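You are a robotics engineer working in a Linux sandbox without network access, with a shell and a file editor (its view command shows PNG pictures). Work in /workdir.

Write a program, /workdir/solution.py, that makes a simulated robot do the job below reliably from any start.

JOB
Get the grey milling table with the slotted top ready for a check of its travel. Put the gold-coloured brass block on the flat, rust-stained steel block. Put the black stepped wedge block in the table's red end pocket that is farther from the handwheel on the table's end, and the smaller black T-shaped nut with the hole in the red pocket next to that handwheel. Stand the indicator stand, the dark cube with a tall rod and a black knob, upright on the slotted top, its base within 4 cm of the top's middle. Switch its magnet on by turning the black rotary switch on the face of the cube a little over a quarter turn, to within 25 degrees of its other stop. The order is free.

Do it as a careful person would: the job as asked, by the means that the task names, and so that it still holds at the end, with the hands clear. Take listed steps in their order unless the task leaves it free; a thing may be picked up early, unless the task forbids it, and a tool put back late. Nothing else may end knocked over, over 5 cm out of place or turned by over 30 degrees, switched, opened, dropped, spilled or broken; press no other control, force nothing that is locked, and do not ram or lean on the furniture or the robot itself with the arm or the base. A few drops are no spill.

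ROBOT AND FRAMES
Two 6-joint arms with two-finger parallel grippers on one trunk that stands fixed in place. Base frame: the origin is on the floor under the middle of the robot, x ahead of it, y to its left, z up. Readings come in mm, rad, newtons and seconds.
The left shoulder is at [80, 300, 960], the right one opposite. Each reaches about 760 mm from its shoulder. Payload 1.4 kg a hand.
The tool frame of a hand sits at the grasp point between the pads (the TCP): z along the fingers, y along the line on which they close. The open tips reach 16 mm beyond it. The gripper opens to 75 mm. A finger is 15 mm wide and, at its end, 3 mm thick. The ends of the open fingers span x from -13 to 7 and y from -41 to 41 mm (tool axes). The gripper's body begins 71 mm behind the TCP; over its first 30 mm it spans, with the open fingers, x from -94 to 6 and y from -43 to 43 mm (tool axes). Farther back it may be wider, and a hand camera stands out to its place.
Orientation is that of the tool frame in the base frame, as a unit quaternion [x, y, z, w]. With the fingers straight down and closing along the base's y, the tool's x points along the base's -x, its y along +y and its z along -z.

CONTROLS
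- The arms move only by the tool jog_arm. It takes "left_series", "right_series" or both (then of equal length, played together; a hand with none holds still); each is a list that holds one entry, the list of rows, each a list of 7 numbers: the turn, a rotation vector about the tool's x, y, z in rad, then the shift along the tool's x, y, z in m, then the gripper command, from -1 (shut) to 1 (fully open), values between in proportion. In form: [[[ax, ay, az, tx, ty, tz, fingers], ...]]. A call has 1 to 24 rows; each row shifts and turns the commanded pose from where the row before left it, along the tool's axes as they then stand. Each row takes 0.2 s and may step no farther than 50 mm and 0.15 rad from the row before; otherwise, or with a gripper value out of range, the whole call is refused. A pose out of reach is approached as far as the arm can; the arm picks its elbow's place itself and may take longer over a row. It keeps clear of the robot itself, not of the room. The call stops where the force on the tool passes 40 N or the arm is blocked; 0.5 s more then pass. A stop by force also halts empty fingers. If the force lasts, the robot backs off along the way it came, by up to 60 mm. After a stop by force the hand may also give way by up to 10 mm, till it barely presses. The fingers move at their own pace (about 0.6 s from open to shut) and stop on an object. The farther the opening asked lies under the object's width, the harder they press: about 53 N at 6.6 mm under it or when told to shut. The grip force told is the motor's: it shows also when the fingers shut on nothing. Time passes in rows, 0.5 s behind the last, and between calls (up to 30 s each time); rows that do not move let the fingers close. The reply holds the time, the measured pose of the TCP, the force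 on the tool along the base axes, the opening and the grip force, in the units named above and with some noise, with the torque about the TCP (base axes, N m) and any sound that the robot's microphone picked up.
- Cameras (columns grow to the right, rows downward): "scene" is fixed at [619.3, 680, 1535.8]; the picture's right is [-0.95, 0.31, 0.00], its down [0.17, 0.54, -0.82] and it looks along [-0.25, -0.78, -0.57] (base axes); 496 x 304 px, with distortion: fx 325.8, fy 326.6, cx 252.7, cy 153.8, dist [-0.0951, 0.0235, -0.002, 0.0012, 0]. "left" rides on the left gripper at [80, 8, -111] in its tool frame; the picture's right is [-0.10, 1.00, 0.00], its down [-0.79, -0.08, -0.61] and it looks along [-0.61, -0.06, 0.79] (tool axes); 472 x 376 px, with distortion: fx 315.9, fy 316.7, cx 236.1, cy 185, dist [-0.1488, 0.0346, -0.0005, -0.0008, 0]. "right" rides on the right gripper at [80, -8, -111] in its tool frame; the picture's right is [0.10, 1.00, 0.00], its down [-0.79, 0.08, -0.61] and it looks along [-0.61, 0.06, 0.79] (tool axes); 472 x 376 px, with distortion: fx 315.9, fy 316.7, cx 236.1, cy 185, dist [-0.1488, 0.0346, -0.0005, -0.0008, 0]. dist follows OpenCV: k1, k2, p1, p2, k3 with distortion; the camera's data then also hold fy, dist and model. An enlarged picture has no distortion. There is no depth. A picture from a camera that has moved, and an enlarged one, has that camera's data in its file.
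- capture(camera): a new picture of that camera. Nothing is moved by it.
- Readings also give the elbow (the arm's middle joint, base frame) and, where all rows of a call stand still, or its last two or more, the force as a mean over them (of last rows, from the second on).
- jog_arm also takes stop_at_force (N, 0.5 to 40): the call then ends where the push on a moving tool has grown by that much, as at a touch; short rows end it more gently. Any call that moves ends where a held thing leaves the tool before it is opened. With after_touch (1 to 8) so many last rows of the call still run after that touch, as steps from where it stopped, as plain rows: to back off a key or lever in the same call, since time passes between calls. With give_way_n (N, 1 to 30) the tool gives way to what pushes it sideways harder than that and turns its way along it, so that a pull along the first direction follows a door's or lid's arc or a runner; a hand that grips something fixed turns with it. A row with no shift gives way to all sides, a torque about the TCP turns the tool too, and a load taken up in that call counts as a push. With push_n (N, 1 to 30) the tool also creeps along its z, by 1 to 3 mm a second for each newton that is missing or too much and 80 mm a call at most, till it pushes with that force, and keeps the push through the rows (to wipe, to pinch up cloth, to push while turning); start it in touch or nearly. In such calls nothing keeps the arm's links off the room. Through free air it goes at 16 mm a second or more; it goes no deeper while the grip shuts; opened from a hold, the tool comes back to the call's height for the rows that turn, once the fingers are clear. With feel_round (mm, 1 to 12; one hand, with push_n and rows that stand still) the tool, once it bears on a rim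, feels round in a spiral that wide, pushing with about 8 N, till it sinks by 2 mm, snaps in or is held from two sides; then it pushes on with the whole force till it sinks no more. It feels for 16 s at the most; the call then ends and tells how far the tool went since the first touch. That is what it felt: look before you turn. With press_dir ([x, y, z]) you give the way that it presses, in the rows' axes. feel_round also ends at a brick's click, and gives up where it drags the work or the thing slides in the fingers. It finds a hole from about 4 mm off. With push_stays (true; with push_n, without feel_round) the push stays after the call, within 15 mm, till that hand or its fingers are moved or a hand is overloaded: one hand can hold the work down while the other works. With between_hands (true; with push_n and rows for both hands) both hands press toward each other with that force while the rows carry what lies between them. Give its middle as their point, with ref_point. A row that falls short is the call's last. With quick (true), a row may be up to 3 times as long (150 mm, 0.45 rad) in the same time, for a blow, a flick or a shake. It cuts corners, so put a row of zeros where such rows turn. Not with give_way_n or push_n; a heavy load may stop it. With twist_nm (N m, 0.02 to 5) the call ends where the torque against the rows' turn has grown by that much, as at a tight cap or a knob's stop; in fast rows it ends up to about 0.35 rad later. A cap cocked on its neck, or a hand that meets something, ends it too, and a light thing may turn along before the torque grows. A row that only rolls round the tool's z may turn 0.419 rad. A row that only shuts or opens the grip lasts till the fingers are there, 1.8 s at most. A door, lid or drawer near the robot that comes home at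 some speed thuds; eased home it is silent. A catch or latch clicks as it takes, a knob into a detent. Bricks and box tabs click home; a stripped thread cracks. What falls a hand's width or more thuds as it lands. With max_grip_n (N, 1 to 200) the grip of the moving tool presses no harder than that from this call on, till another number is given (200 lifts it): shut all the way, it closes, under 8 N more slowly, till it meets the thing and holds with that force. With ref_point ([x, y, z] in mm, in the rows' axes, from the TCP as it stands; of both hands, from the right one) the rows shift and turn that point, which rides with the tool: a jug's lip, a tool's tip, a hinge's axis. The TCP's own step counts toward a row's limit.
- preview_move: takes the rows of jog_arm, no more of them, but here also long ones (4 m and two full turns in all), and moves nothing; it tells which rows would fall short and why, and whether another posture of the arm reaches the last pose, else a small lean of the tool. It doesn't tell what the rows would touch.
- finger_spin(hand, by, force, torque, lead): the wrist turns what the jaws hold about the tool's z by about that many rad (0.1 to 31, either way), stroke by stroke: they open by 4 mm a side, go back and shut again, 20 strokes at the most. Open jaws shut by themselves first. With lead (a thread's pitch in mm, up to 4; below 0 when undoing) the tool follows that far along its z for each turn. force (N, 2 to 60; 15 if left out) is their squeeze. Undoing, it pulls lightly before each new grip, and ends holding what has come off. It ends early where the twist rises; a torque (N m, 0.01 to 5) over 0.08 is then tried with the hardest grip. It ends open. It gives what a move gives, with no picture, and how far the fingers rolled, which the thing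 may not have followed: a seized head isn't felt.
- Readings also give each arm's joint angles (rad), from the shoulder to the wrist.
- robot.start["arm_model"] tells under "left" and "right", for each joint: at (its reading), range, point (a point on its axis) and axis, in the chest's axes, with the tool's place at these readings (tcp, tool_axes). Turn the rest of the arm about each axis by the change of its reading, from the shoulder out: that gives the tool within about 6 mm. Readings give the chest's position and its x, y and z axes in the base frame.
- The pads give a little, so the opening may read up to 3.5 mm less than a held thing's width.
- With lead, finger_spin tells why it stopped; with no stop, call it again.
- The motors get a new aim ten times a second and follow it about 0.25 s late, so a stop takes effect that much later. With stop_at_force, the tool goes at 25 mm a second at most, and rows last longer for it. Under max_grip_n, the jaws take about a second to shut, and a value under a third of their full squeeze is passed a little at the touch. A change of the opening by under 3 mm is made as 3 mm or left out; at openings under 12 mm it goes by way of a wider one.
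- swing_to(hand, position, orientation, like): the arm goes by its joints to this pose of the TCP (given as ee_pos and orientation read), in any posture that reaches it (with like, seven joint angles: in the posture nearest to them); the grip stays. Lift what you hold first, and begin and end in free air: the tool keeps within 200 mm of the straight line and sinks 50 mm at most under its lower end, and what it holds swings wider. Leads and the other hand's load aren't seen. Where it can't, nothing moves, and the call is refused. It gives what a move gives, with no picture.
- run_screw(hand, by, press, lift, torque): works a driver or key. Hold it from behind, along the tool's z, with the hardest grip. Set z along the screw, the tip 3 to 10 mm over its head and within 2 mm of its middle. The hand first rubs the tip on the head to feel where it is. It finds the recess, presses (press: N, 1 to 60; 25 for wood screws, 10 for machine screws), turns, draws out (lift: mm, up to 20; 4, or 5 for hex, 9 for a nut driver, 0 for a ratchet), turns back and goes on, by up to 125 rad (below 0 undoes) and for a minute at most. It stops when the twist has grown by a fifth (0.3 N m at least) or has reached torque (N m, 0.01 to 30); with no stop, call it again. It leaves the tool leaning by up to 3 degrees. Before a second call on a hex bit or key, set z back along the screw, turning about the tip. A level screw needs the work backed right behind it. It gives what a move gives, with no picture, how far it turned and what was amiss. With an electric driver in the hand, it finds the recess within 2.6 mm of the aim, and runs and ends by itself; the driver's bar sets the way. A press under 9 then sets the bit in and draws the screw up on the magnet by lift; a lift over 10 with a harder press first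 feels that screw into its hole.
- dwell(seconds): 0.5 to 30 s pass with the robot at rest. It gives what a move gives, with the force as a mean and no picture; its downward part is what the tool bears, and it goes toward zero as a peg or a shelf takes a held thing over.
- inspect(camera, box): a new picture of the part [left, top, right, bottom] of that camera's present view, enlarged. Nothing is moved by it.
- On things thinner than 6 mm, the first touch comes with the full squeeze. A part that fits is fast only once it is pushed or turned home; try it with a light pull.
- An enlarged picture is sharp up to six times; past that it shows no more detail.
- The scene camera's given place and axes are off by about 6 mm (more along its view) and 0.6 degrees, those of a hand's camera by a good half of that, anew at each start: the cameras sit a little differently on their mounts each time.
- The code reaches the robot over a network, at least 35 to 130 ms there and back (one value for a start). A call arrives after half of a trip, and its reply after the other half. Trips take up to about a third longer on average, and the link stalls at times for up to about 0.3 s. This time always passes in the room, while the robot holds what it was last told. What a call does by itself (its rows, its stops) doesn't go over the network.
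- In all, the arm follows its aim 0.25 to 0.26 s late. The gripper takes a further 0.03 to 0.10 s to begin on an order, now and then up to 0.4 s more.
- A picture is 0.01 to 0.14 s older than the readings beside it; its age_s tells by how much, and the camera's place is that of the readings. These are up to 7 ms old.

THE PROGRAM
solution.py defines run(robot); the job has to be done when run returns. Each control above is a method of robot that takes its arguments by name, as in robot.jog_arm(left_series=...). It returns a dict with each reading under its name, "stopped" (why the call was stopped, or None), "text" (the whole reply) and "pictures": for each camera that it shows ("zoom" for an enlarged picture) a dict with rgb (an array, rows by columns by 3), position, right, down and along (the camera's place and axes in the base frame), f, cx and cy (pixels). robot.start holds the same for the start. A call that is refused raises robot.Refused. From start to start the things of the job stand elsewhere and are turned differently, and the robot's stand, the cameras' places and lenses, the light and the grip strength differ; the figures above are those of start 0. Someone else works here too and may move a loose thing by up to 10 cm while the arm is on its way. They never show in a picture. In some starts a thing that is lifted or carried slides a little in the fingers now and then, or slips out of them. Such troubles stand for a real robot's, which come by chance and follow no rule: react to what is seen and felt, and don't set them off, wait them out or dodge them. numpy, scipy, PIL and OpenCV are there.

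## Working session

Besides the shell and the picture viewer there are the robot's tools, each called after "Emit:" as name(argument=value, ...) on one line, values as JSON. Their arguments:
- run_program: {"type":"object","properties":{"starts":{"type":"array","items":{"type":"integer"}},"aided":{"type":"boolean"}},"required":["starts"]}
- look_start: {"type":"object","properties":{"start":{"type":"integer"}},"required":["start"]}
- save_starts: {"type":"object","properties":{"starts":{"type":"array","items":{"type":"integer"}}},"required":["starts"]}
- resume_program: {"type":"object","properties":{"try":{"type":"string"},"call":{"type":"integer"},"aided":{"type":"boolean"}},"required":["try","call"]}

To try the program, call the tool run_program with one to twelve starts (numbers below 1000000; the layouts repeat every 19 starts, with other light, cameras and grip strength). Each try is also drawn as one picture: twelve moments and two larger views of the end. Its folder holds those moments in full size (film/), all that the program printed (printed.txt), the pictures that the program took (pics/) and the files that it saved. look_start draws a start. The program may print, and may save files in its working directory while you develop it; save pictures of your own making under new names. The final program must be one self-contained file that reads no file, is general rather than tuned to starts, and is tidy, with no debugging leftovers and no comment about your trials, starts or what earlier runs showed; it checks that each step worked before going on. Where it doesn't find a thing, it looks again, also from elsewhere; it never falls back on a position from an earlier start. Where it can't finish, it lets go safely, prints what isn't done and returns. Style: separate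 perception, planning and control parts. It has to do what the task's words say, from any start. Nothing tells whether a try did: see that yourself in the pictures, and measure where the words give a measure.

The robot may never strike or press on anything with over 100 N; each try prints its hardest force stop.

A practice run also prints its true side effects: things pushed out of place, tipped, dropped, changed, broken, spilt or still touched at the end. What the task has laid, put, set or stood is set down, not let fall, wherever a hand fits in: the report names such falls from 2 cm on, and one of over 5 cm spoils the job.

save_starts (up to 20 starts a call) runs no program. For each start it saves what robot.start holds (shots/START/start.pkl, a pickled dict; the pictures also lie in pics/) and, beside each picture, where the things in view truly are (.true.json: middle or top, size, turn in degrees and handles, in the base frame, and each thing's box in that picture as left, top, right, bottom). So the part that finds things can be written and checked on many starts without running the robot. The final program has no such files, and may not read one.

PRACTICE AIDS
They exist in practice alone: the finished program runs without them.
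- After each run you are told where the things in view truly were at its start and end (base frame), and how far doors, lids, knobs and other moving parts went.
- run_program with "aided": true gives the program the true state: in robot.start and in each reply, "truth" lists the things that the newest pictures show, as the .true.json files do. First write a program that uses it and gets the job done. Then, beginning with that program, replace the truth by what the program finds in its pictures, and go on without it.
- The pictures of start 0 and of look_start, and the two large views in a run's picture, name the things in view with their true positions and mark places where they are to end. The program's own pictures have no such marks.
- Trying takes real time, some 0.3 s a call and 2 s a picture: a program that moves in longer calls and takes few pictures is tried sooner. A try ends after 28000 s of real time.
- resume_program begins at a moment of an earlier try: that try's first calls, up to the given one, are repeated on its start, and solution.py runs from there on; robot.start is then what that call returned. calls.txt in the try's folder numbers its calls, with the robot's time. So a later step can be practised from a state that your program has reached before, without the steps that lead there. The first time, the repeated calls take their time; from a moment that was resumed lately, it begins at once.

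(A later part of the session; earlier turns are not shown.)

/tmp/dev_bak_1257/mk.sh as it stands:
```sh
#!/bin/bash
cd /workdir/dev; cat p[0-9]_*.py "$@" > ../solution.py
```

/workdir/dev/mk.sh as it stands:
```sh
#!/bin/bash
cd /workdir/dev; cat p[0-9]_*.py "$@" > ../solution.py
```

```bash
cd /workdir/dev; ./mk.sh x_debug.py; cat ../runs/021_start*/log.txt | cut -c1-130; python -c "
import cv2,numpy as np,glob
ims=[cv2.imread(n) for n in sorted(glob.glob('../runs/021*/d*over.png'))]
cv2.imwrite('../v/a.png',np.vstack([np.hstack(ims[:2]),np.hstack(ims[2:])]))"
```

```text
[1 5s]     l 24 at [ 188.5  482.2 1052.8] miss [-0.5 -2.2  3.6] [ 0.4 -0.5 -0.1] trim [0. 0. 0. 0. 0. 0.] open 75.0
[2 10s]     r 20 at [ 187.5 -484.4 1052.2] miss [-1.4 -0.2  3. ] [-0.5 -0.2 -0.5] trim [0. 0. 0. 0. 0. 0.] open 75.0
[2 10s] == overlook
[2 10s] FAILURE Failure a pose is out of the left hand's reach
[2 10s] Traceback (most recent call last):
  File "solution.py", line 2465, in run
    try: _run(Spy(robot))
         ~~~~^^^^^^^^^^^^
  File "solution.py", line 2367, in run
    job.work()
    ~~~~~~~~^^
  File "solution.py", line 2478, in _work
    def _work(s): s.worker.park_both(); s.worker.find_table()
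                                        ~~~~~~~~~~~~~~~~~~~^^
  File "solution.py", line 2018, in find_table
    self.scene.table = self.scene.camera.find_table(hand and self.overlook(hand))
                                                             ~~~~~~~~~~~~~^^^^^^
  File "solution.py", line 2412, in g
    r=f(*a,**k)
  File "solution.py", line 2009, in overlook
    hand.travel(way, 30)
    ~~~~~~~~~~~^^^^^^^^^
  File "solution.py", line 1714, in travel
    self.follow(polar_line(self.arm, waypoints, stride))
    ~~~~~~~~~~~^^^^^^^^^^^^^^^^^^^^^^^^^^^^^^^^^^^^^^^^^
  File "solution.py", line 1707, in follow
    self.send(self.commands_for(tools, borne), **options)
    ~~~~~~~~~^^^^^^^^^^^^^^^^^^^^^^^^^^^^^^^^^^^^^^^^^^^^
  File "solution.py", line 2412, in g
    r=f(*a,**k)
  File "solution.py", line 2412, in g
    r=f(*a,**k)
  File "solution.py", line 1671, in send
    raise Failure(f"a pose is out of the {self.side} hand's reach")
<run_path>.Failure: a pose is out of the left hand's reach

[2 10s] end
[1 5s]     l 24 at [ 188.2  482.7 1052.8] miss [-1.1 -1.5  3.8] [ 0.6 -0.8  0.2] trim [0. 0. 0. 0. 0. 0.] open 75.0
[2 12s]     r 24 at [ 188.2 -485.2 1053.7] miss [-1.1 -0.9  4.7] [-1.1 -0.4 -0.5] trim [0. 0. 0. 0. 0. 0.] open 75.0
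[2 12s] == overlook
[2 12s] FAILURE Failure a pose is out of the left hand's reach
[2 12s] Traceback (most recent call last):
  File "solution.py", line 2465, in run
    try: _run(Spy(robot))
         ~~~~^^^^^^^^^^^^
  File "solution.py", line 2367, in run
    job.work()
    ~~~~~~~~^^
  File "solution.py", line 2478, in _work
    def _work(s): s.worker.park_both(); s.worker.find_table()
                                        ~~~~~~~~~~~~~~~~~~~^^
  File "solution.py", line 2018, in find_table
    self.scene.table = self.scene.camera.find_table(hand and self.overlook(hand))
                                                             ~~~~~~~~~~~~~^^^^^^
  File "solution.py", line 2412, in g
    r=f(*a,**k)
  File "solution.py", line 2009, in overlook
    hand.travel(way, 30)
    ~~~~~~~~~~~^^^^^^^^^
  File "solution.py", line 1714, in travel
    self.follow(polar_line(self.arm, waypoints, stride))
    ~~~~~~~~~~~^^^^^^^^^^^^^^^^^^^^^^^^^^^^^^^^^^^^^^^^^
  File "solution.py", line 1707, in follow
    self.send(self.commands_for(tools, borne), **options)
    ~~~~~~~~~^^^^^^^^^^^^^^^^^^^^^^^^^^^^^^^^^^^^^^^^^^^^
  File "solution.py", line 2412, in g
    r=f(*a,**k)
  File "solution.py", line 2412, in g
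    r=f(*a,**k)
  File "solution.py", line 1671, in send
    raise Failure(f"a pose is out of the {self.side} hand's reach")
<run_path>.Failure: a pose is out of the left hand's reach

[2 12s] endTraceback (most recent call last):
  File "<string>", line 4, in <module>
    cv2.imwrite('../v/a.png',np.vstack([np.hstack(ims[:2]),np.hstack(ims[2:])]))
                                        ~~~~~~~~~^^^^^^^^^
    return _nx.concatenate(arrs, 1, dtype=dtype, casting=casting)
           ~~~~~~~~~~~~~~~^^^^^^^^^^^^^^^^^^^^^^^^^^^^^^^^^^^^^^^
ValueError: need at least one array to concatenate
```

View /workdir/v/a.png

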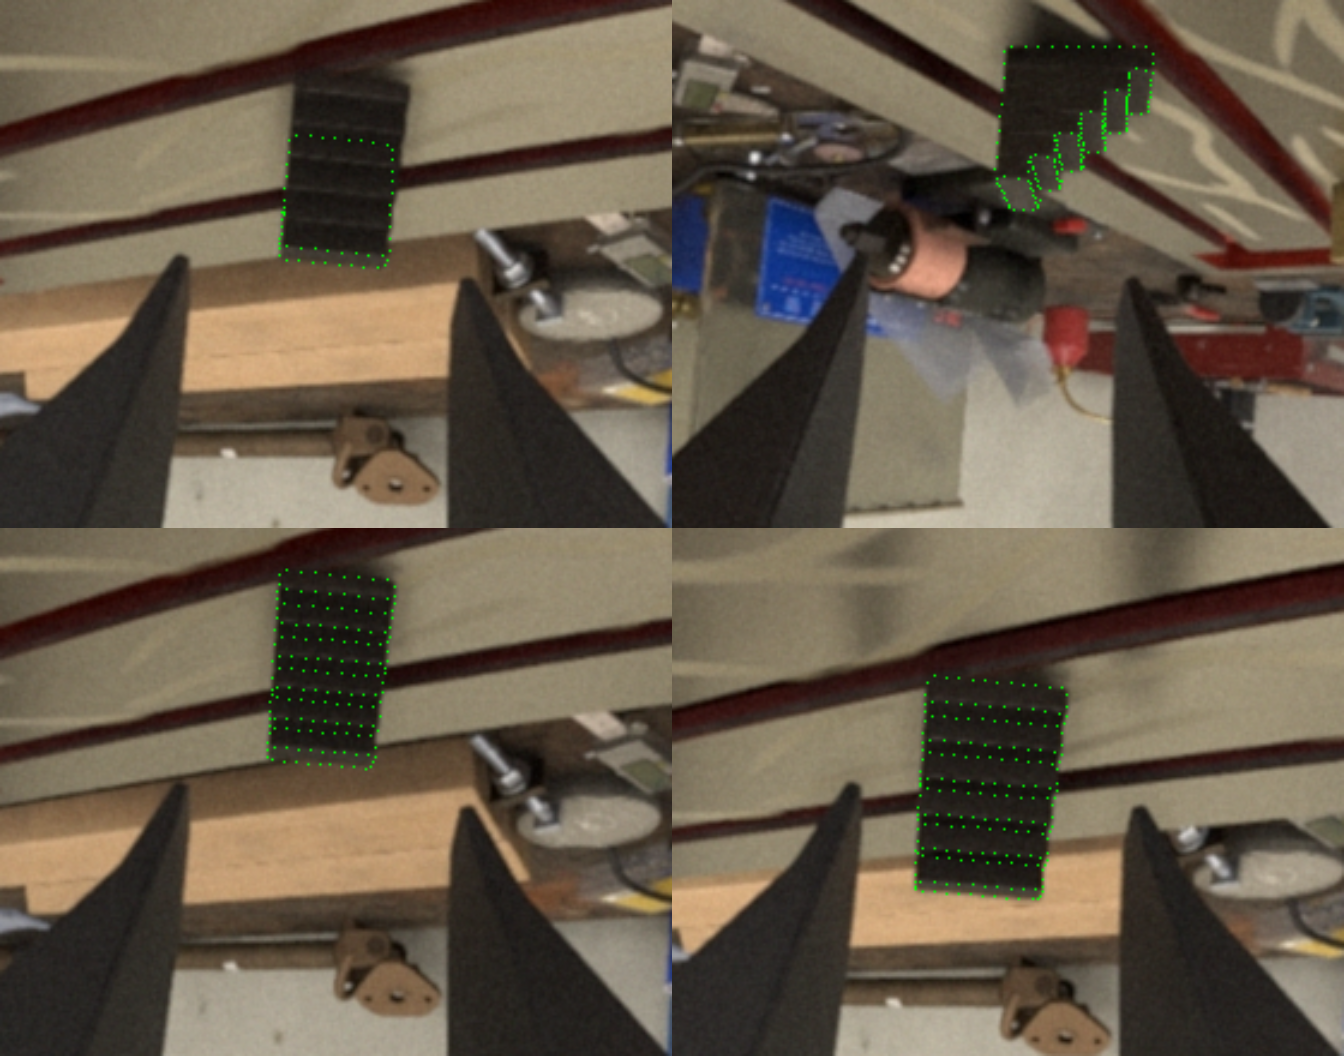

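```bash
cd /workdir/dev; wc -l p*.py; cat mk.sh; cat x_fb.py; cat p9_job.py
```

```text
    90 p0_geom.py
    98 p1_shape.py
   204 p2_models.py
    93 p3_view.py
   165 p4_fit.py
   407 p5_find.py
   212 p6_arm.py
   278 p7_plan.py
   231 p8_hand.py
   591 p9_job.py
  2369 total
#!/bin/bash
cd /workdir/dev; cat p[0-9]_*.py "$@" > ../solution.py


_find=SceneCamera.find_table
def _fb(s,other=None):
    if other is None: return None
    g=guess_table(other); log('guess',g[:3,3],yaw_of(g)/DEG); keep('over',other,[(TABLE_RIMS,g)])
    r=_find(s,other); log('found',None if r is None else r[:3,3])
    DBG['n']+=1
    return r if DBG['n']==2 else None
SceneCamera.find_table=_fb
def _work(s): s.worker.park_both(); s.worker.find_table()
Job.work=_work


# ---------------------------------------------------------------- planning: where things go

POCKET_LIFT = POCKET_DEPTH + 20


def site_of(scene, thing):
    return Site(thing.foot, lift=POCKET_LIFT if scene.sunken(thing.foot) else Site.lift)


def in_pocket(scene, thing, pocket):
    x, y, _ = place(inverse(scene.table), thing.foot[:3, 3])
    return abs(x) < POCKET_HALF - 5 and pocket[0] + 6 < y < pocket[1] - 6 and scene.sunken(thing.foot)


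def pocket_sites(scene, thing, pocket):
    sites = []
    for x, yaw, aslant in grid((0, -25, 25, -48, 48), (0, 90, 180, 270), (0, -10, 10, -20, 20)):
        foot = level_pose(x, np.mean(pocket), -POCKET_DEPTH, (yaw + aslant) * DEG)
        slack = np.ptp(pocket) - np.ptp(thing.corners(foot @ thing.rest)[:, 1])
        if slack > 4:
            sites.append(Site(scene.table @ foot, abs(x) / 80 + 12 / slack, POCKET_LIFT))
    return sites


def on_steel(scene, foot):
    x, y, z = place(inverse(scene.steel.frame), foot[:3, 3])
    return abs(x) < 20 and abs(y) < 13 and abs(z - STEEL_HEIGHT) < 5


def steel_sites(scene):
    sites = []
    for yaw in np.arange(0, 360, 15) * DEG:
        foot = level_pose(0, 0, STEEL_HEIGHT, yaw)
        overhang = (np.abs(scene.brass.corners(foot @ scene.brass.rest)[:, :2]) - (35, 25)).max()
        sites.append(Site(scene.steel.frame @ foot, max(overhang + 6, 0) / 6))
    return sites


def stand_in_place(scene):
    offset = place(inverse(scene.table), scene.stand.foot[:3, 3]) - SLOTTED_MIDDLE
    return np.hypot(*offset[:2]) < (38 if scene.magnet_holds else 31) and abs(offset[2]) < 5


def stand_sites(scene, hands):
    """Places near the top's middle, turned so that a hand can work the switch."""
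    offsets = [0 * X, *[20 * turn(Z * angle)[0] for angle in np.arange(0, 360, 45) * DEG]]
    feet = np.array([scene.table @ level_pose(*SLOTTED_MIDDLE + offset, yaw)
                     for offset in offsets for yaw in np.arange(0, 360, 10) * DEG])
    blocks = obstacles(scene, scene.stand)
    costs = np.min([switch_costs(hand.arm, feet, blocks).min(1) for hand in hands], 0).reshape(len(offsets), -1)
    costs = np.max([np.roll(costs, step, 1) for step in (-1, 0, 1)], 0).ravel()
    costs += np.linalg.norm(place(inverse(scene.table), feet[:, :3, 3]) - SLOTTED_MIDDLE, axis=1) / 25
    return [Site(foot, cost) for foot, cost in zip(feet, costs) if np.isfinite(cost)]


def stopovers(scene, thing):
    """Free places on the top where a thing can be set down to be taken anew."""
    across = (0,) if thing is scene.stand else (-25.5, 25.5)
    sites = [Site(scene.table @ level_pose(x, y, 0, yaw), 1.0)
             for x, y, yaw in grid(across, np.arange(-130, 131, 65), np.arange(0, 360, 20) * DEG)]
    return vacant(thing, sites, loose_blocks(scene, thing))


def asides(scene, thing, goals):
    """Stopovers that leave the top's middle free; the nearer to the goals the better."""
    middle, goal = place(scene.table, SLOTTED_MIDDLE), np.mean([site.foot[:3, 3] for site in goals], 0)
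    return [Site(site.foot, np.linalg.norm(site.foot[:3, 3] - goal) / 100) for site in stopovers(scene, thing)
            if np.linalg.norm(site.foot[:3, 3] - middle) > 110]


def loose_blocks(scene, *spared):
    return [block for other in scene.others(None) if other not in spared
            for block in blocks_of(other, other.frame, 6.0 if other is scene.stand else 2.0)]


def obstacles(scene, thing):
    """All that is in the way but the thing."""
    return furniture(scene.table) + loose_blocks(scene, thing)


def travel_obstacles(scene, load):
    """The obstacles, the cluttered parts of the bench, and the places where things not yet found may be."""
    boxes = [((-150, 600, -100), (900, 1200, -20)), ((190, -300, -100), (900, 1200, 60))]
    for thing in scene.things:
        if thing.frame is None and thing is not load:
            boxes.append(((-150, 215, -100), (190, 600, 130)) if thing is scene.stand else
                         ((-150, 225, -100), (190, 600, -75)) if thing is scene.steel else
                         ((-85, -225, 0), (85, 225, 30)))
    return obstacles(scene, load) + [Block(scene.table, *box) for box in boxes]


def park_pose(hand):
    """Swung outward, clear of the bench and of the fixed camera's view."""
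    outward = 1 if hand.side == "left" else -1
    return from_polar(hand.arm, (outward * 55 * DEG, 225, hand.nominal.base[2] + 130, 0, 25 * DEG, 0))


def way_aside(hand):
    """Polar waypoints up and back, and then to the parking pose; they need no knowledge of the bench."""
    start, parked = to_polar(hand.arm, hand.aim), to_polar(hand.arm, park_pose(hand))
    raised = np.array([start[0], start[1] - 25, max(start[2], parked[2] - 60), 0, 15 * DEG, 0])
    return np.array([start, raised, [start[0], *parked[1:]], parked])


def way_to_lookout(hand):
    """Polar waypoints from the parking pose to one from which the hand's camera overlooks the bench."""
    parked = to_polar(hand.arm, park_pose(hand))
    high = np.array([parked[0], 200, parked[2] + 110, 0, 15 * DEG, 0])
    return np.array([parked, high, [-0.4 * parked[0], *high[1:]]])


def viewpoints(scene, hand, target, count):
    """Free, unlike poses from which the hand's camera looks at the target from well above."""
    random = np.random.default_rng(0)
    polar = to_polar(hand.arm, pose(target, FINGERS_DOWN)) * [1, 1, 1, 0, 0, 0]
    polar = polar + random.uniform((-0.6, -260, 0, -0.7, 0, 0), (0.6, -20, 0, 0.7, 0.9, 0), (3000, 6))
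    polar[:, 2] = max(scene.table[2, 3], target[2]) + random.uniform(60, 150, len(polar))
    tools = from_polar(hand.arm, polar)
    cameras = tools @ hand.mount
    sight = np.einsum("nij,ni->nj", cameras[:, :3, :3], target - cameras[:, :3, 3])
    aside = np.linalg.norm(unit(sight) - unit(np.array([0, -0.25, 1])), axis=1)
    costs = 8 * aside + np.linalg.norm(sight, axis=1) / 150 + 2 * polar[:, 4]
    joints, room = hand.arm.solve(tools)
    usable = np.flatnonzero((room > 0.2) & (aside < 0.4))
    usable = usable[clearance(hand.arm, joints[usable], hand_balls(FULL_OPENING), travel_obstacles(scene, None)) > 30]
    chosen = []
    for index in usable[np.argsort(costs[usable])]:
        if len(chosen) < count and all(np.linalg.norm(joints[index] - joints[other]) > 0.5 for other in chosen):
            chosen.append(index)
    return tools[chosen]


def lifting_way(scene, thing, origin):
    """The poses of the thing's foot by which it is lifted, first out from under what overhangs it."""
    rise = origin.lift + TABLE_HEIGHT * (thing is scene.stand and scene.level(origin.foot) < -50)
    shift = way_out(thing, origin.foot, rise, obstacles(scene, thing))
    sliding = [shifted(origin.foot, Z * 2), shifted(origin.foot, Z * 2 + shift)] if shift.any() else []
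    return [*sliding, shifted(origin.foot, shift + Z * origin.lift)]


def heaving_commands(scene, hand, origin, site, most_rows):
    """The commands by which a hand takes up its heavy load, carries it well clear of all, and sets it down."""
    thing, tool, margin = hand.load, hand.grasp.tool, Z * 20
    rising = [foot @ tool for foot in (origin.foot, *lifting_way(scene, thing, origin))]
    rising.append(shifted(rising[-1], margin))
    sinking = [shifted(site.foot @ tool, Z * site.lift + margin), site.foot @ tool]
    balls = np.vstack([hand_balls(hand.grasp.width), load_balls(thing, hand.held) + [0, 0, 0, 15]])
    path = plan_path(hand.arm, rising[-1], sinking[0], balls, travel_obstacles(scene, thing), True)
    commands = hand.commands_for(rising[:1]) + hand.commands_for(rising[:1] * 40, 1.0)
    commands += hand.commands_for(straight_lines(rising, 4) + polar_line(hand.arm, path, 4) + straight_lines(sinking, 4))
    commands = thinned(commands + hand.commands_for(sinking[1:] * 40, 0.0))
    if len(commands) > most_rows or not hand.reaches(commands):
        raise Failure(f"the {thing.name} cannot be carried there in one move")
    return commands


def has_paths(scene, thing, origin, leg):
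    """Whether there are free paths to the grasp and on to the site."""
    hand, grasp = copy.copy(leg.hand), leg.grasp
    hand.load, hand.grasp, hand.opening = thing, grasp, grasp.width
    try:
        plan_path(hand.arm, hand.aim, approach(origin.foot @ grasp.taking, origin.lift)[0], hand_balls(grasp.opening),
                  travel_obstacles(scene, None), False)
        if thing is scene.stand:
            heaving_commands(scene, hand, origin, leg.site, MOST_ROWS - 2)
        else:
            plan_path(hand.arm, lifting_way(scene, thing, origin)[-1] @ grasp.tool,
                      shifted(leg.site.foot, Z * leg.site.lift) @ grasp.tool, hand.balls(),
                      travel_obstacles(scene, thing), True)
    except Failure:
        return False
    return True


def next_leg(scene, hands, thing, goals, spare):
    origin = site_of(scene, thing)
    goals = vacant(thing, goals, loose_blocks(scene, thing, scene.steel))
    legs = plan_legs(thing, hands, origin, goals, stopovers(scene, thing), obstacles(scene, thing), spare)
    return next((leg for leg in legs[:3] + legs[3:30:3] if has_paths(scene, thing, origin, leg)), None)


# ---------------------------------------------------------------- control: moving, looking and searching

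class Moved(Failure):
    """A thing is not where the plan took it to be; its new place is known."""


class Worker:
    """The robot's skills: free moves, looks, taking, setting down and turning the switch."""

    def __init__(self, robot):
        self.scene = Scene(robot)
        self.hands = [Hand(robot, side) for side in ("left", "right")]
        self.parked, self.calibrated = set(), set()

    def route(self, hand, tool, jaws):
        hand.withdraw()
        balls = hand.balls() if jaws is None else np.vstack([hand.balls(), hand_balls(jaws)])
        waypoints = plan_path(hand.arm, hand.aim, tool, balls, travel_obstacles(self.scene, hand.load), bool(hand.load))
        hand.jaws = hand.jaws if jaws is None else jaws
        hand.travel(waypoints, 22 if hand.load else 30)

    def park(self, hand):
        if hand in self.parked:
            return
        if self.scene.table is None:
            hand.jaws = FULL_OPENING
            hand.travel(way_aside(hand), 30)
        else:
            self.route(hand, park_pose(hand), FULL_OPENING)
        self.parked.add(hand)

    def park_both(self):
        for hand in self.hands:
            self.park(hand)

    def go(self, hand, tool, jaws=None):
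        """Takes the hand there by a free path, with the other hand out of the way."""
        for other in self.hands:
            if other is not hand:
                self.park(other)
        self.parked.discard(hand)
        self.route(hand, tool, jaws)

    def overlook(self, hand):
        """A picture of the bench from the parked hand's camera."""
        way = way_to_lookout(hand)
        self.parked.discard(hand)
        hand.travel(way, 30)
        view = hand.picture()
        hand.travel(way[::-1], 30)
        self.parked.add(hand)
        return view

    def find_table(self):
        """Finds it with the fixed camera; where that fails, a hand's camera shows it where to look."""
        for hand in (None, *self.hands):
            self.scene.table = self.scene.camera.find_table(hand and self.overlook(hand))
            if self.scene.table is not None:
                return
        raise Failure("the milling table was not found")

    def calibrate(self, hand):
        """Looks at the table from two poses before the hand comes near anything."""
        ends, seen = place(self.scene.table, [(0, 150, 0), (0, -150, 0)]), 0
        for tool in viewpoints(self.scene, hand, ends[np.linalg.norm(ends - hand.arm.base, axis=1).argmin()], 6):
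            self.go(hand, tool, FULL_OPENING)
            seen += hand.look(self.scene)[1]
            if seen == 2:
                return self.calibrated.add(hand)
        raise Failure(f"the {hand.side} camera does not make out the table")

    def watch(self, hand, thing, tolerance):
        """Looks at the thing again; it has to be about where it was."""
        before = thing.frame
        view = hand.look_at(self.scene, thing)
        change = difference(thing.frame, before)
        if np.linalg.norm(change[:3]) > tolerance or np.linalg.norm(change[3:]) > 9 * DEG:
            raise Moved(f"the {thing.name} has moved")
        return view

    def look_over(self, thing, areas):
        """Searches the areas with the hands' cameras; only a sure sighting counts."""
        for area in areas:
            middle = area.frame[:3, 3]
            hand = min(self.hands, key=lambda hand: np.linalg.norm(hand.arm.base - middle))
            if hand not in self.calibrated:
                self.calibrate(hand)
            for tool in viewpoints(self.scene, hand, middle, 1):
                self.go(hand, tool, FULL_OPENING)
                sighting = best_sighting(self.scene, hand.look(self.scene)[0], thing, thing.rests, area)
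                if sighting.quality > SURE:
                    return sighting
        return NOTHING

    def scan(self, thing, areas):
        """Searches the areas with the fixed camera."""
        self.park_both()
        return self.scene.search(thing, areas)

    def survey(self):
        """Checks that the things are where they were last seen, and searches for those that are not."""
        scene = self.scene
        self.park_both()
        scene.pictures = {}
        if scene.table is None:
            self.find_table()
        last = {thing: thing.foot for thing in scene.others(None)}
        for thing in last:
            scene.confirm(thing)
        lost = {thing: NOTHING for thing in scene.things if thing.frame is None}
        for search, kind in ((self.scan, 0), (self.look_over, 0), (self.scan, 1), (self.look_over, 1)):
            for thing in [thing for thing in lost if lost[thing].quality < SURE]:
                areas = scene.areas(thing)[kind]
                if thing in last:
                    areas.sort(key=lambda area: np.linalg.norm(area.frame[:3, 3] - last[thing][:3, 3]))
                lost[thing] = better(lost[thing], search(thing, areas))
                if lost[thing].quality > (SURE if kind else LIKELY):
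                    thing.frame, thing.rest = lost[thing].frame, lost[thing].rest
        scene.misses.update({thing: [] for thing in lost if thing.frame is None})

    # Taking and setting down

    def take(self, hand, thing, grasp):
        lift = site_of(self.scene, thing).lift
        self.go(hand, approach(thing.foot @ grasp.taking, lift)[0], grasp.opening)
        self.watch(hand, thing, 12)
        off, above = approach(thing.foot @ grasp.taking, lift)
        hand.settle(off, 4)
        hand.way_back = [above, off]
        hand.line(above)
        self.watch(hand, thing, 6)
        hand.line(thing.foot @ grasp.taking)
        hand.settle(thing.foot @ grasp.taking)
        thing.frame = thing.foot @ level_pose(0, 0, 0, grasp.skew) @ thing.rest
        hand.set_jaws(0)
        if abs(hand.opening - grasp.width) > 8:
            hand.set_jaws(grasp.opening)
            grasp.grip.cost += 1
            raise Failure(f"the grip on the {thing.name} missed")
        offset = place(inverse(thing.foot @ grasp.tool), hand.tool[:3, 3]) * [1, 0, 1]
        hand.load, hand.grasp = thing, Grasp(grasp.tool @ pose(offset), grasp.grip, hand.opening + 0.7, grasp.opening)

    def check_load(self, hand):
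        if hand.load and hand.opening < 5:
            thing, hand.load, hand.borne = hand.load, None, 0.0
            raise Failure(f"the {thing.name} slipped out")

    def lift(self, hand):
        thing = hand.load
        tools = [foot @ hand.grasp.tool for foot in lifting_way(self.scene, thing, site_of(self.scene, thing))]
        thing.frame, hand.way_back = None, tools[-1:]
        hand.follow([hand.aim] * int(1 + thing.weight), borne=1.0)
        for tool in tools:
            hand.line(tool, 10 if tool is tools[-1] else 4)
            self.check_load(hand)
            hand.settle(tool, 4)
        hand.way_back = []

    def lower(self, hand, site):
        """Lowers the load on to the site; tells whether it got all the way down."""
        tool = site.foot @ hand.grasp.tool
        hand.way_back = [shifted(tool, Z * site.lift)]
        hand.settle(hand.way_back[0], 2)
        hand.line(shifted(tool, Z * 4), 6)
        if hand.tool[2, 3] > tool[2, 3] + 12:
            return False
        hand.settle(shifted(tool, Z * 4), 2.5)
        hand.follow([shifted(tool, Z * z) for z in np.linspace(2, -4, 3 + int(hand.load.weight))], borne=0.0)
        self.check_load(hand)
        return hand.tool[2, 3] < tool[2, 3] + 8

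    def release(self, hand, site):
        """Opens the jaws as far as there is room, and backs away."""
        thing, tool = hand.load, site.foot @ hand.grasp.tool
        roomy = [opening for opening in (hand.grasp.opening, hand.grasp.width + 10)
                 if gaps(tool[None], hand_balls(opening), obstacles(self.scene, thing))[0] > 0]
        thing.frame, hand.load = site.foot @ thing.rest, None
        hand.trim, hand.way_back = np.zeros(6), list(approach(tool, site.lift)[::-1])
        hand.set_jaws(max([*roomy, hand.grasp.release]))
        if hand.opening < hand.jaws - 2:
            hand.set_jaws(hand.opening)
        hand.withdraw()

    def set_down(self, hand, site):
        scene, thing = self.scene, hand.load
        self.go(hand, shifted(site.foot, Z * site.lift) @ hand.grasp.tool)
        for _ in range(3):
            self.check_load(hand)
            if scene.steel.frame is not None and on_steel(scene, site.foot):
                on_top = inverse(scene.steel.frame) @ site.foot
                hand.look_at(scene, scene.steel)
                site = Site(scene.steel.frame @ on_top)
            else:
                hand.look(scene)
            if self.lower(hand, site):
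                self.release(hand, site)
                return hand.look_at(scene, thing)
            hand.withdraw()
        raise Failure(f"the {thing.name} does not go all the way down")

    def heave(self, hand, site):
        """Carries the stand in one slow move: under its weight the arm hangs too far below its command to halt."""
        scene, thing = self.scene, hand.load
        commands = heaving_commands(scene, hand, site_of(scene, thing), site, MOST_ROWS)
        thing.frame, hand.way_back = None, []
        hand.send(commands, stop_at_force=40)
        self.check_load(hand)
        reached = hand.tool @ inverse(hand.grasp.tool)
        self.release(hand, Site(level_pose(*reached[:2, 3], site.foot[2, 3], yaw_of(reached))))
        self.survey()

    def put_aside(self, hand):
        """Sets the load down at the nearest free place on the top; if there is none, where it is."""
        scene, sites = self.scene, stopovers(self.scene, hand.load)
        tools = [shifted(site.foot, Z * site.lift) @ hand.grasp.tool for site in sites]
        costs = site_costs(hand.arm, hand.load, [hand.grasp], sites, obstacles(scene, hand.load), False)[0]
        costs += [np.linalg.norm(difference(tool, hand.aim) / np.repeat([100, 1], 3)) for tool in tools]
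        if np.isfinite(costs.min()):
            with suppress(Failure):
                self.go(hand, tools[costs.argmin()])
                hand.look(scene)
                hand.settle(tools[costs.argmin()], 2)
        self.let_go(hand)

    def let_go(self, hand):
        """Lowers the load, if there is one, until it rests on something, and leaves it there."""
        if not hand.load:
            return
        while hand.tool[2, 3] < hand.aim[2, 3] + 10 and self.scene.level(hand.aim) > -TABLE_HEIGHT - 15:
            hand.follow(straight_line(hand.aim, shifted(hand.aim, -Z * 10), 5), borne=0.0)
        self.release(hand, Site(hand.tool @ inverse(hand.grasp.tool)))

    # The switch

    def look_at_switch(self, hand):
        """Brings the stand's pose up to date, and the switch's angle if its blade shows clearly."""
        stand = self.scene.stand
        turned, frame, support = fit_switch(self.watch(hand, stand, 10), stand.frame)
        if support > LIKELY:
            stand.frame = frame
            self.scene.note_switch(turned)

    def turn_switch(self, hand, grasp):
        scene = self.scene

        def tool(back=0.0, more=0.0):
            return blade_pose(scene.stand.frame, scene.switch_turned + more) @ grasp @ pose(-Z * back)

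        self.go(hand, tool(35), 50)
        self.look_at_switch(hand)
        hand.way_back = [tool(35)]
        hand.line(tool(18))
        self.look_at_switch(hand)
        hand.set_jaws(SWITCH_OPENING)
        hand.settle(tool(18), 2.5)
        hand.line(tool(), 4)
        hand.settle(tool())
        hand.set_jaws(0)
        for part in [0.0] + [(SWITCH_TRAVEL - scene.switch_turned) / 4] * 4:
            if part:
                hand.follow([tool(more=angle) for angle in np.linspace(0, part, 7)[1:]])
                hand.settle(tool(more=part), 3)
            if not 4 < hand.opening < 16 or hand.miss(tool(more=part)) > 12:
                raise Failure("the jaws do not hold the switch")
            scene.note_switch(scene.switch_turned + part)
            hand.way_back = [tool(30)]
        scene.switch_felt = True
        hand.set_jaws(SWITCH_OPENING)
        hand.withdraw()
        hand.set_jaws(50)
        self.look_at_switch(hand)
        if not scene.switched_on:
            raise Failure("the switch did not stay at its stop")


# ---------------------------------------------------------------- control: the job

@dataclass
class Step:
    words: str
    needs: list        # the things that have to be found for it; the first is the one to be worked on
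    done: object
    goals: object = None


class Job:
    MOST_FAILURES, MOST_ROUNDS = 12, 60

    def __init__(self, robot):
        self.worker = Worker(robot)
        self.scene = scene = self.worker.scene
        nut, wedge, brass, stand = scene.nut, scene.wedge, scene.brass, scene.stand
        self.steps = [
            Step("the nut in the pocket next to the handwheel", [nut],
                 lambda: in_pocket(scene, nut, NEAR_POCKET), lambda: pocket_sites(scene, nut, NEAR_POCKET)),
            Step("the wedge in the pocket farther from the handwheel", [wedge],
                 lambda: in_pocket(scene, wedge, FAR_POCKET), lambda: pocket_sites(scene, wedge, FAR_POCKET)),
            Step("the brass block on the steel block", [brass, scene.steel],
                 lambda: on_steel(scene, brass.foot), lambda: steel_sites(scene)),
            Step("the stand in the middle of the top", [stand],
                 lambda: stand_in_place(scene), lambda: stand_sites(scene, self.worker.hands)),
            Step("the magnet switched on", [stand], lambda: scene.switched_on)]

    def open_steps(self):
        return [step for step in self.steps if any(thing.frame is None for thing in step.needs) or not step.done()]

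    def bring(self, thing, goals, spare):
        """Does one leg of the thing's way, if there is one."""
        worker = self.worker
        if thing is self.scene.stand and self.scene.magnet_holds:
            return False
        leg = next_leg(self.scene, worker.hands, thing, goals, spare)
        if leg and leg.hand not in worker.calibrated:
            worker.calibrate(leg.hand)
        elif leg:
            worker.take(leg.hand, thing, leg.grasp)
            if thing is self.scene.stand:
                worker.heave(leg.hand, leg.site)
            else:
                worker.lift(leg.hand)
                worker.set_down(leg.hand, leg.site)
        return leg is not None

    def switch_on(self, spare):
        """Turns the switch; where no hand reaches it, the stand is set anew."""
        worker, scene = self.worker, self.scene
        costs = np.array([switch_costs(hand.arm, scene.stand.frame[None], obstacles(scene, scene.stand))[0]
                          for hand in worker.hands])
        if not np.isfinite(costs.min()):
            return self.bring(scene.stand, stand_sites(scene, worker.hands), spare)
        which, tilt = np.unravel_index(costs.argmin(), costs.shape)
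        if worker.hands[which] in worker.calibrated:
            worker.turn_switch(worker.hands[which], switch_grasp(SWITCH_TILTS[tilt]))
        else:
            worker.calibrate(worker.hands[which])
        return True

    def try_step(self, step, spare):
        if step.goals is None:
            return stand_in_place(self.scene) and self.switch_on(spare)
        return self.bring(step.needs[0], step.goals(), spare)

    def make_room(self, step, spare):
        """Takes the step's thing away from the top's middle, so that the stand can go there first."""
        scene, thing = self.scene, step.needs[0]
        near = abs(place(inverse(scene.table), thing.foot[:3, 3])[1]) < 100 and abs(scene.level(thing.foot)) < 5
        return near and self.bring(thing, asides(scene, thing, step.goals()), spare)

    def advance(self):
        """Does one part of the first open step that can be worked on; the stand comes last."""
        steps = [step for step in self.open_steps() if all(thing.frame is not None for thing in step.needs)]
        early = [step for step in steps if step.needs[0] is not self.scene.stand]
        attempts = [*[partial(attempt, step) for attempt in (self.try_step, self.make_room) for step in early],
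                    *[partial(self.try_step, step) for step in steps[len(early):]]]
        if not any(attempt(spare) for attempt in attempts for spare in (28, 10)):
            raise Failure("no open step can be worked on")

    def recover(self):
        """Frees the hands and takes them clear of their work."""
        for hand in self.worker.hands:
            if hand.load:
                hand.set_jaws(0)
                if hand.opening < 5:
                    hand.load, hand.borne = None, 0.0
            elif hand.jaws < hand.opening - 3:
                hand.set_jaws(hand.opening + 10)
            if hand.load is self.scene.stand:
                hand.borne = 0.0
                self.worker.let_go(hand)
            hand.withdraw()
            if hand.load:
                self.worker.put_aside(hand)

    def give_up(self):
        """Sets down what is held, at a free place if it can, and parks the hands."""
        worker = self.worker
        for action in (self.recover, *[partial(skill, hand) for skill in (worker.let_go, worker.park)
                                       for hand in worker.hands]):
            with suppress(Failure):
                action()

    def work(self):
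        """Goes on until a survey finds all steps done; after a failure it frees the hands and surveys first."""
        failures, surveyed = 0, False
        for _ in range(self.MOST_ROUNDS):
            try:
                if not surveyed or not self.open_steps():
                    self.recover()
                    self.worker.survey()
                    surveyed = True
                    if not self.open_steps():
                        return
                self.advance()
            except Moved as failure:
                print(f"Planning anew: {failure}.")
            except Failure as failure:
                print(f"Looking anew: {failure}.")
                failures, surveyed = failures + 1, False
                if failures == self.MOST_FAILURES:
                    break
        self.give_up()


def run(robot):
    job = Job(robot)
    job.work()
    for step in job.open_steps():
        print(f"Not done: {step.words}.")
```

```bash
cd /workdir/dev; cat p0_geom.py p6_arm.py; cat u6.py
```

```text
import copy
from contextlib import suppress
from dataclasses import dataclass, field
from functools import partial

import cv2
import numpy as np
from scipy.linalg import block_diag
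from scipy.sparse import csr_matrix
from scipy.sparse.csgraph import dijkstra
from scipy.spatial import ConvexHull, KDTree
from scipy.spatial.distance import cdist
from scipy.spatial.transform import Rotation

# Lengths are in mm, angles in rad, poses are 4x4 matrices.

X, Y, Z = np.eye(3)
DEG = np.pi / 180


class Failure(Exception):
    """A step did not work."""


# ---------------------------------------------------------------- geometry

def turn(vector):
    return cv2.Rodrigues(np.asarray(vector, float))[0]


def turn_vector(matrix):
    return Rotation.from_matrix(matrix[:3, :3]).as_rotvec()


def pose(position=(0, 0, 0), rotation=None):
    result = np.eye(4)
    result[:3, 3] = position
    if rotation is not None:
        result[:3, :3] = rotation
    return result


def level_pose(x, y, z, yaw=0.0):
    return pose((x, y, z), turn(Z * yaw))


def inverse(frame):
    return pose(-frame[:3, :3].T @ frame[:3, 3], frame[:3, :3].T)


def place(frame, points):
    return np.asarray(points, float) @ frame[:3, :3].T + frame[:3, 3]


def nudged(frame, delta):
    """The frame shifted by delta[:3] and turned about its origin by delta[3:], in base axes."""
    return pose(frame[:3, 3] + delta[:3], turn(delta[3:]) @ frame[:3, :3])


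def shifted(frame, offset):
    """The frame, or each of a stack of frames, moved by the offset in base axes."""
    result = np.array(frame)
    result[..., :3, 3] += offset
    return result


def difference(frame, reference):
    """The delta with which nudged(reference, delta) is the frame."""
    return np.r_[frame[:3, 3] - reference[:3, 3], turn_vector(frame[:3, :3] @ reference[:3, :3].T)]


def yaw_of(frame):
    return np.arctan2(frame[1, 0], frame[0, 0])


def wrap(angle, period=2 * np.pi):
    return (angle + period / 2) % period - period / 2


def unit(vector):
    return vector / np.maximum(np.linalg.norm(vector, axis=-1, keepdims=True), 1e-9)


def grid(*axes):
    return np.stack(np.meshgrid(*axes, indexing="ij"), -1).reshape(-1, len(axes))


def span(reach, step):
    count = int(np.ceil(reach / step - 1e-9))
    return np.arange(-count, count + 1) * step


# ---------------------------------------------------------------- planning: the arm

JOINTS = [0, 1, 3, 4, 5, 6]     # the third of the seven readings belongs to no joint
STRAIGHT = np.array([0, 0, np.pi / 2, 0, np.pi / 2, 0])    # upper arm up, the rest pointing ahead


def rotate_about(axis, angles):
    cross = np.cross(np.eye(3), axis)
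    return (np.eye(3) + np.sin(angles)[..., None, None] * cross
            + (1 - np.cos(angles))[..., None, None] * (cross @ cross))


class Arm:
    """Kinematics of one arm. All methods take single values or stacks of them."""

    def __init__(self, start, side):
        self.footing, self.offsets = np.eye(4), np.zeros(6)
        model = start["arm_model"][side]
        chest = pose(start["chest position"], np.transpose(start["chest axes"]))
        self.limits = np.array(model["range"])[JOINTS]
        self.at = np.array(model["at"])[JOINTS]
        self.points = place(chest, np.array(model["point"])[JOINTS])
        self.axes = unit(np.array(model["axis"])[JOINTS] @ chest[:3, :3].T)
        self.tool = chest @ pose(model["tcp"], Rotation.from_matrix(np.transpose(model["tool_axes"])).as_matrix())
        self.tool, self.points, self.axes = self.chain(STRAIGHT)
        self.at = STRAIGHT
        self.base = self.points[0]
        self.wrist = np.array([self.points[4, 0], *self.points[5, 1:]])
        self.wrist_in_tool = place(inverse(self.tool), self.wrist)
        self.senses = np.sign([self.axes[0, 2], 1, 1, 1, self.axes[4, 2], self.axes[5, 0]])

    def corrected(self, errors):
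        """This arm with its foot nudged by errors[:6] and errors[6:] added to its joint readings."""
        arm = copy.copy(self)
        arm.footing, arm.offsets = nudged(pose(self.base), errors[:6]) @ pose(-self.base), errors[6:]
        return arm

    def chain(self, joints):
        """The tool's pose, and each joint's point and axis."""
        joints = np.asarray(joints, float) + self.offsets
        rotation = np.broadcast_to(self.footing[:3, :3], (*joints.shape[:-1], 3, 3))
        offset = np.broadcast_to(self.footing[:3, 3], (*joints.shape[:-1], 3))
        points, axes = [], []
        for i, (point, axis) in enumerate(zip(self.points, self.axes)):
            points.append(rotation @ point + offset)
            axes.append(rotation @ axis)
            rotation = rotation @ rotate_about(axis, joints[..., i] - self.at[i])
            offset = points[-1] - rotation @ point
        tool = np.zeros((*joints.shape[:-1], 4, 4))
        tool[..., :3, :3] = rotation @ self.tool[:3, :3]
        tool[..., :3, 3] = rotation @ self.tool[:3, 3] + offset
        tool[..., 3, 3] = 1
        return tool, np.stack(points, -2), np.stack(axes, -2)

    def forward(self, joints):
        return self.chain(joints)[0]

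    def solve(self, tool):
        """Elbow-up joint angles for the pose, and the room (rad) left to the nearest joint limit."""
        tool = inverse(self.footing) @ tool
        x_axis, z_axis = tool[..., :3, 0], tool[..., :3, 2]
        wrist = tool[..., :3, :3] @ self.wrist_in_tool + tool[..., :3, 3] - self.base
        swing = np.arctan2(wrist[..., 1], wrist[..., 0])
        outward = np.stack([np.cos(swing), np.sin(swing), 0 * swing], -1)
        pitch = np.arctan2(-z_axis[..., 2], (z_axis * outward).sum(-1))
        bend = np.arcsin(np.clip((z_axis * np.cross(Z, outward)).sum(-1), -1, 1))
        below = -np.sin(pitch)[..., None] * outward - np.cos(pitch)[..., None] * Z
        roll = np.arctan2((np.cross(below, x_axis) * z_axis).sum(-1), (below * x_axis).sum(-1))
        shoulder, elbow, knuckle = ((point - self.base) @ [1, 0, 1j] for point in self.points[1:4])
        goal = ((wrist * outward).sum(-1) + 1j * wrist[..., 2] - shoulder
                - (self.wrist[0] - self.points[3, 0]) * np.exp(-1j * pitch))
        upper, fore = elbow - shoulder, knuckle - elbow
        cosine = (abs(goal) ** 2 - abs(upper) ** 2 - abs(fore) ** 2) / (2 * abs(upper) * abs(fore))
        flex = np.arccos(np.clip(cosine, -1, 1))
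        lean = np.angle(upper) - np.angle(goal / (abs(upper) + abs(fore) * np.exp(-1j * flex)))
        fold = flex - np.angle(upper / fore)
        angles = np.stack([swing, wrap(lean), fold, pitch - wrap(lean) - fold, bend, roll], -1)
        joints = STRAIGHT + self.senses * angles - self.offsets
        room = np.minimum(joints - self.limits[:, 0], self.limits[:, 1] - joints).min(-1)
        return joints, np.minimum(room, np.where(cosine < 1, 0.5 * (flex - 0.15), 1 - cosine))


FINGERS_DOWN = np.diag([-1.0, 1.0, -1.0])


def tool_axes(heading, tilt, lean=0.0):
    """The fingers tilt from straight down toward the heading, the camera trailing; lean slopes the jaws."""
    heading, tilt, lean = np.broadcast_arrays(heading, tilt, lean)
    return rotate_about(Z, heading) @ rotate_about(X, lean) @ rotate_about(-Y, tilt) @ FINGERS_DOWN


def to_polar(arm, tool):
    """Bearing, radius and height about the arm's foot, heading from the bearing, tilt and lean."""
    x, y = tool[:2, 3] - arm.base[:2]
    heading, lean, pitch = Rotation.from_matrix(tool[:3, :3] @ FINGERS_DOWN).as_euler("ZXY")
    bearing = np.arctan2(y, x)
    return np.array([bearing, np.hypot(x, y), tool[2, 3], wrap(heading - bearing), -pitch, lean])


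def from_polar(arm, polar):
    bearing, radius, height, heading, tilt, lean = np.moveaxis(np.asarray(polar, float), -1, 0)
    tool = np.tile(np.eye(4), (*bearing.shape, 1, 1))
    tool[..., :3, :3] = tool_axes(bearing + heading, tilt, lean)
    tool[..., :3, 3] = np.stack([arm.base[0] + radius * np.cos(bearing),
                                 arm.base[1] + radius * np.sin(bearing), height], -1)
    return tool


# ---------------------------------------------------------------- planning: clearance

def finger_balls():
    """Balls (x, y from the pad, z, radius) that fill a finger."""
    balls, z = [], 14.5
    while z > -58:
        low, high, thick = (np.interp(-z, -FINGER_CUTS[:, 0], FINGER_CUTS[:, i]) for i in (1, 2, 3))
        radius = thick / 2
        count = int((high - low - thick) / max(1.5 * radius, 5)) + 2
        balls += [(x, radius, z, radius) for x in np.linspace(low + radius, high - radius, count)]
        z -= max(1.3 * radius, 4)
    return np.array([*balls, *[(x, 16, -62, 12) for x in (-78, -58, -38, -18, 0)]])


FINGER_BALLS = finger_balls()
BODY_BALLS = np.array([*[(x, y, -82, 14) for x, y in grid(np.linspace(-82, -6, 5), (-31, -10, 10, 31))],
                       *[(-44, 0, z, 32) for z in (-110, -135, -160)], (-82, 0, -108, 20),
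                       *[(x, 0, -120, 9) for x in np.arange(-5, 70, 12)], (86, 0, -120, 20)])


def hand_balls(opening):
    """Balls that fill the hand, with a margin that grows with the distance from the tips."""
    fingers = FINGER_BALLS + [0, opening / 2, 0, 0]
    balls = np.vstack([fingers, fingers * [1, -1, 1, 1], BODY_BALLS])
    balls[:, 3] += 0.04 * np.hypot(balls[:, 0], balls[:, 2] - TIP)
    return balls


def load_balls(thing, frame):
    """Points all over the thing at that pose, as balls without a radius."""
    points = []
    for low, high in thing.boxes:
        lattice = grid(*[np.linspace(a, b, int((b - a) / 16) + 2) for a, b in zip(low, high)])
        points.append(lattice[(np.isclose(lattice, low) | np.isclose(lattice, high)).any(1)])
    points = place(frame, np.vstack(points))
    return np.c_[points, np.zeros(len(points))]


def arm_balls(arm, joints):
    """Balls round the forearm and the wrist motors, in the base frame."""
    _, points, axes = arm.chain(joints)
    motor = axes[..., 4, :] * arm.senses[4]
    centres = [points[..., 2, :] + part * (points[..., 3, :] - points[..., 2, :]) for part in np.linspace(0, 1, 7)]
    centres += [points[..., 4, :] + reach * motor for reach in (-35, 0, 25)]
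    centres.append((points[..., 3, :] + points[..., 4, :]) / 2)
    return np.stack(centres, -2), np.array([45.0] * 7 + [38.0] * 4)


@dataclass
class Block:
    """A box that is in the way."""
    frame: np.ndarray
    low: tuple
    high: tuple
    margin: float = 0.0

    def distance(self, points):
        beyond = (np.abs(place(inverse(self.frame), points) - np.add(self.low, self.high) / 2)
                  - np.subtract(self.high, self.low) / 2)
        outside = np.maximum(beyond, 0)
        inside = np.minimum(np.maximum(np.maximum(beyond[..., 0], beyond[..., 1]), beyond[..., 2]), 0)
        return np.sqrt(np.einsum("...i,...i", outside, outside)) + inside - self.margin


FAR_ENOUGH = 40.0


def gaps(frames, balls, blocks):
    """For each of a stack of frames, the least gap between the blocks and the balls that ride in it."""
    centres = balls[:, :3] @ np.swapaxes(frames[:, :3, :3], 1, 2) + frames[:, None, :3, 3]
    middle = (balls[:, :3].min(0) + balls[:, :3].max(0)) / 2
    radius = (np.linalg.norm(balls[:, :3] - middle, axis=1) + balls[:, 3]).max()
    middles, least = frames[:, :3, :3] @ middle + frames[:, :3, 3], np.full(len(frames), FAR_ENOUGH)
    for block in blocks:
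        near = block.distance(middles) - radius < least
        least[near] = np.minimum(least[near], (block.distance(centres[near]) - balls[:, 3]).min(1))
    return least


def clearance(arm, joints, balls, blocks):
    """For each posture, the least gap between the blocks and the arm with these tool-frame balls."""
    links, radii = arm_balls(arm, joints)
    return np.min([gaps(arm.forward(joints), balls, blocks),
                   *[(block.distance(links) - radii).min(1) for block in blocks]], 0)


def furniture(table):
    """The milling table with its slides, wheels and screws, and the bench under it."""
    bench = -TABLE_HEIGHT
    return [*[Block(table, low, high) for low, high in TABLE_BOXES],
            Block(table, (-150, -215, bench - 60), (900, 1200, bench)),
            Block(table, (-135, -130, bench), (135, 135, -42), 4),
            Block(table, (-115, -60, bench), (-80, 65, -17), 6),
            Block(table, (-185, -45, -112), (-110, 60, -22), 8),
            Block(table, (-240, 20, -95), (-170, 55, -62), 8),
            Block(table, (-55, -245, -50), (55, -220, -3), 1),
            Block(table, (-45, -300, -68), (45, -262, 22), 6),
            Block(table, (0, -360, -65), (35, -290, -35), 8)]


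def blocks_of(thing, frame, margin=3.0):
    return [Block(frame, low, high, margin) for low, high in thing.boxes]
from lib import *
import time
NM={'brass block':'brass block','steel block':'steel block','wedge block':'step block','T-nut':'T-slot nut','indicator stand':'magnetic indicator stand'}
def setup(n):
    class R: start=pickle.load(open(f'../shots/{n}/start.pkl','rb'))
    th=truth(json.load(open(f'../shots/{n}/pics/000_scene.true.json'))['things'])
    for k in ('left','right'):
        for a,b in truth(json.load(open(f'../shots/{n}/pics/000_{k}.true.json'))['things']).items(): th.setdefault(a,b)
    job=Job(R); sc=job.scene; sc.table=pose(np.array(th['slotted table top']['top'])+[0,4,0])
    for t in sc.things:
        tr=th.get(NM[t.name])
        if tr: t.frame=level_pose(*tr['centre'][:2],tr['foot_top_z'][0],tr['yaw']*DEG); t.rest=np.eye(4)
    for h in job.worker.hands: h.posture=h.arm.solve(park_pose(h))[0]; h.command=park_pose(h); job.worker.calibrated.add(h)
    return job
def dry(job):
    sc=job.scene; out=[]; w=job.worker; st={}
    def take(hand,thing,g): st.update(thing=thing,g=g)
    def set_down(hand,site):
        thing,g=st['thing'],st['g']; p=to_polar(hand.arm,thing.foot@g.tool); loc=place(inverse(sc.table),site.foot[:3,3])
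        out.append('%s:%s%.0f/t%.0f%s%s>(%d,%d,%d)'%(thing.name[:3],hand.side[0],g.width,p[4]/DEG,'/s%.0f'%(g.skew/DEG) if g.skew else '','/narrow' if g.opening-g.width<20 else '',*loc[:2].round(),round(yaw_of(site.foot)/DEG)))
        thing.frame=site.foot@thing.rest
    def sw(hand,g): sc.switch_turned=2; sc.switch_felt=True; out.append('sw:'+hand.side[0])
    w.heave=set_down; w.take,w.set_down,w.lift,w.turn_switch=take,set_down,lambda h:0,sw
    try:
        while job.open_steps() and len(out)<12: job.advance()
    except Failure as f: out.append('FAIL %s %s'%(f,[s.needs[0].name for s in job.open_steps()]))
    return out
if __name__=='__main__':
  for n in map(int,sys.argv[1:]):
    t=time.time(); print(n,*dry(setup(n)),round(time.time()-t),flush=True)
```

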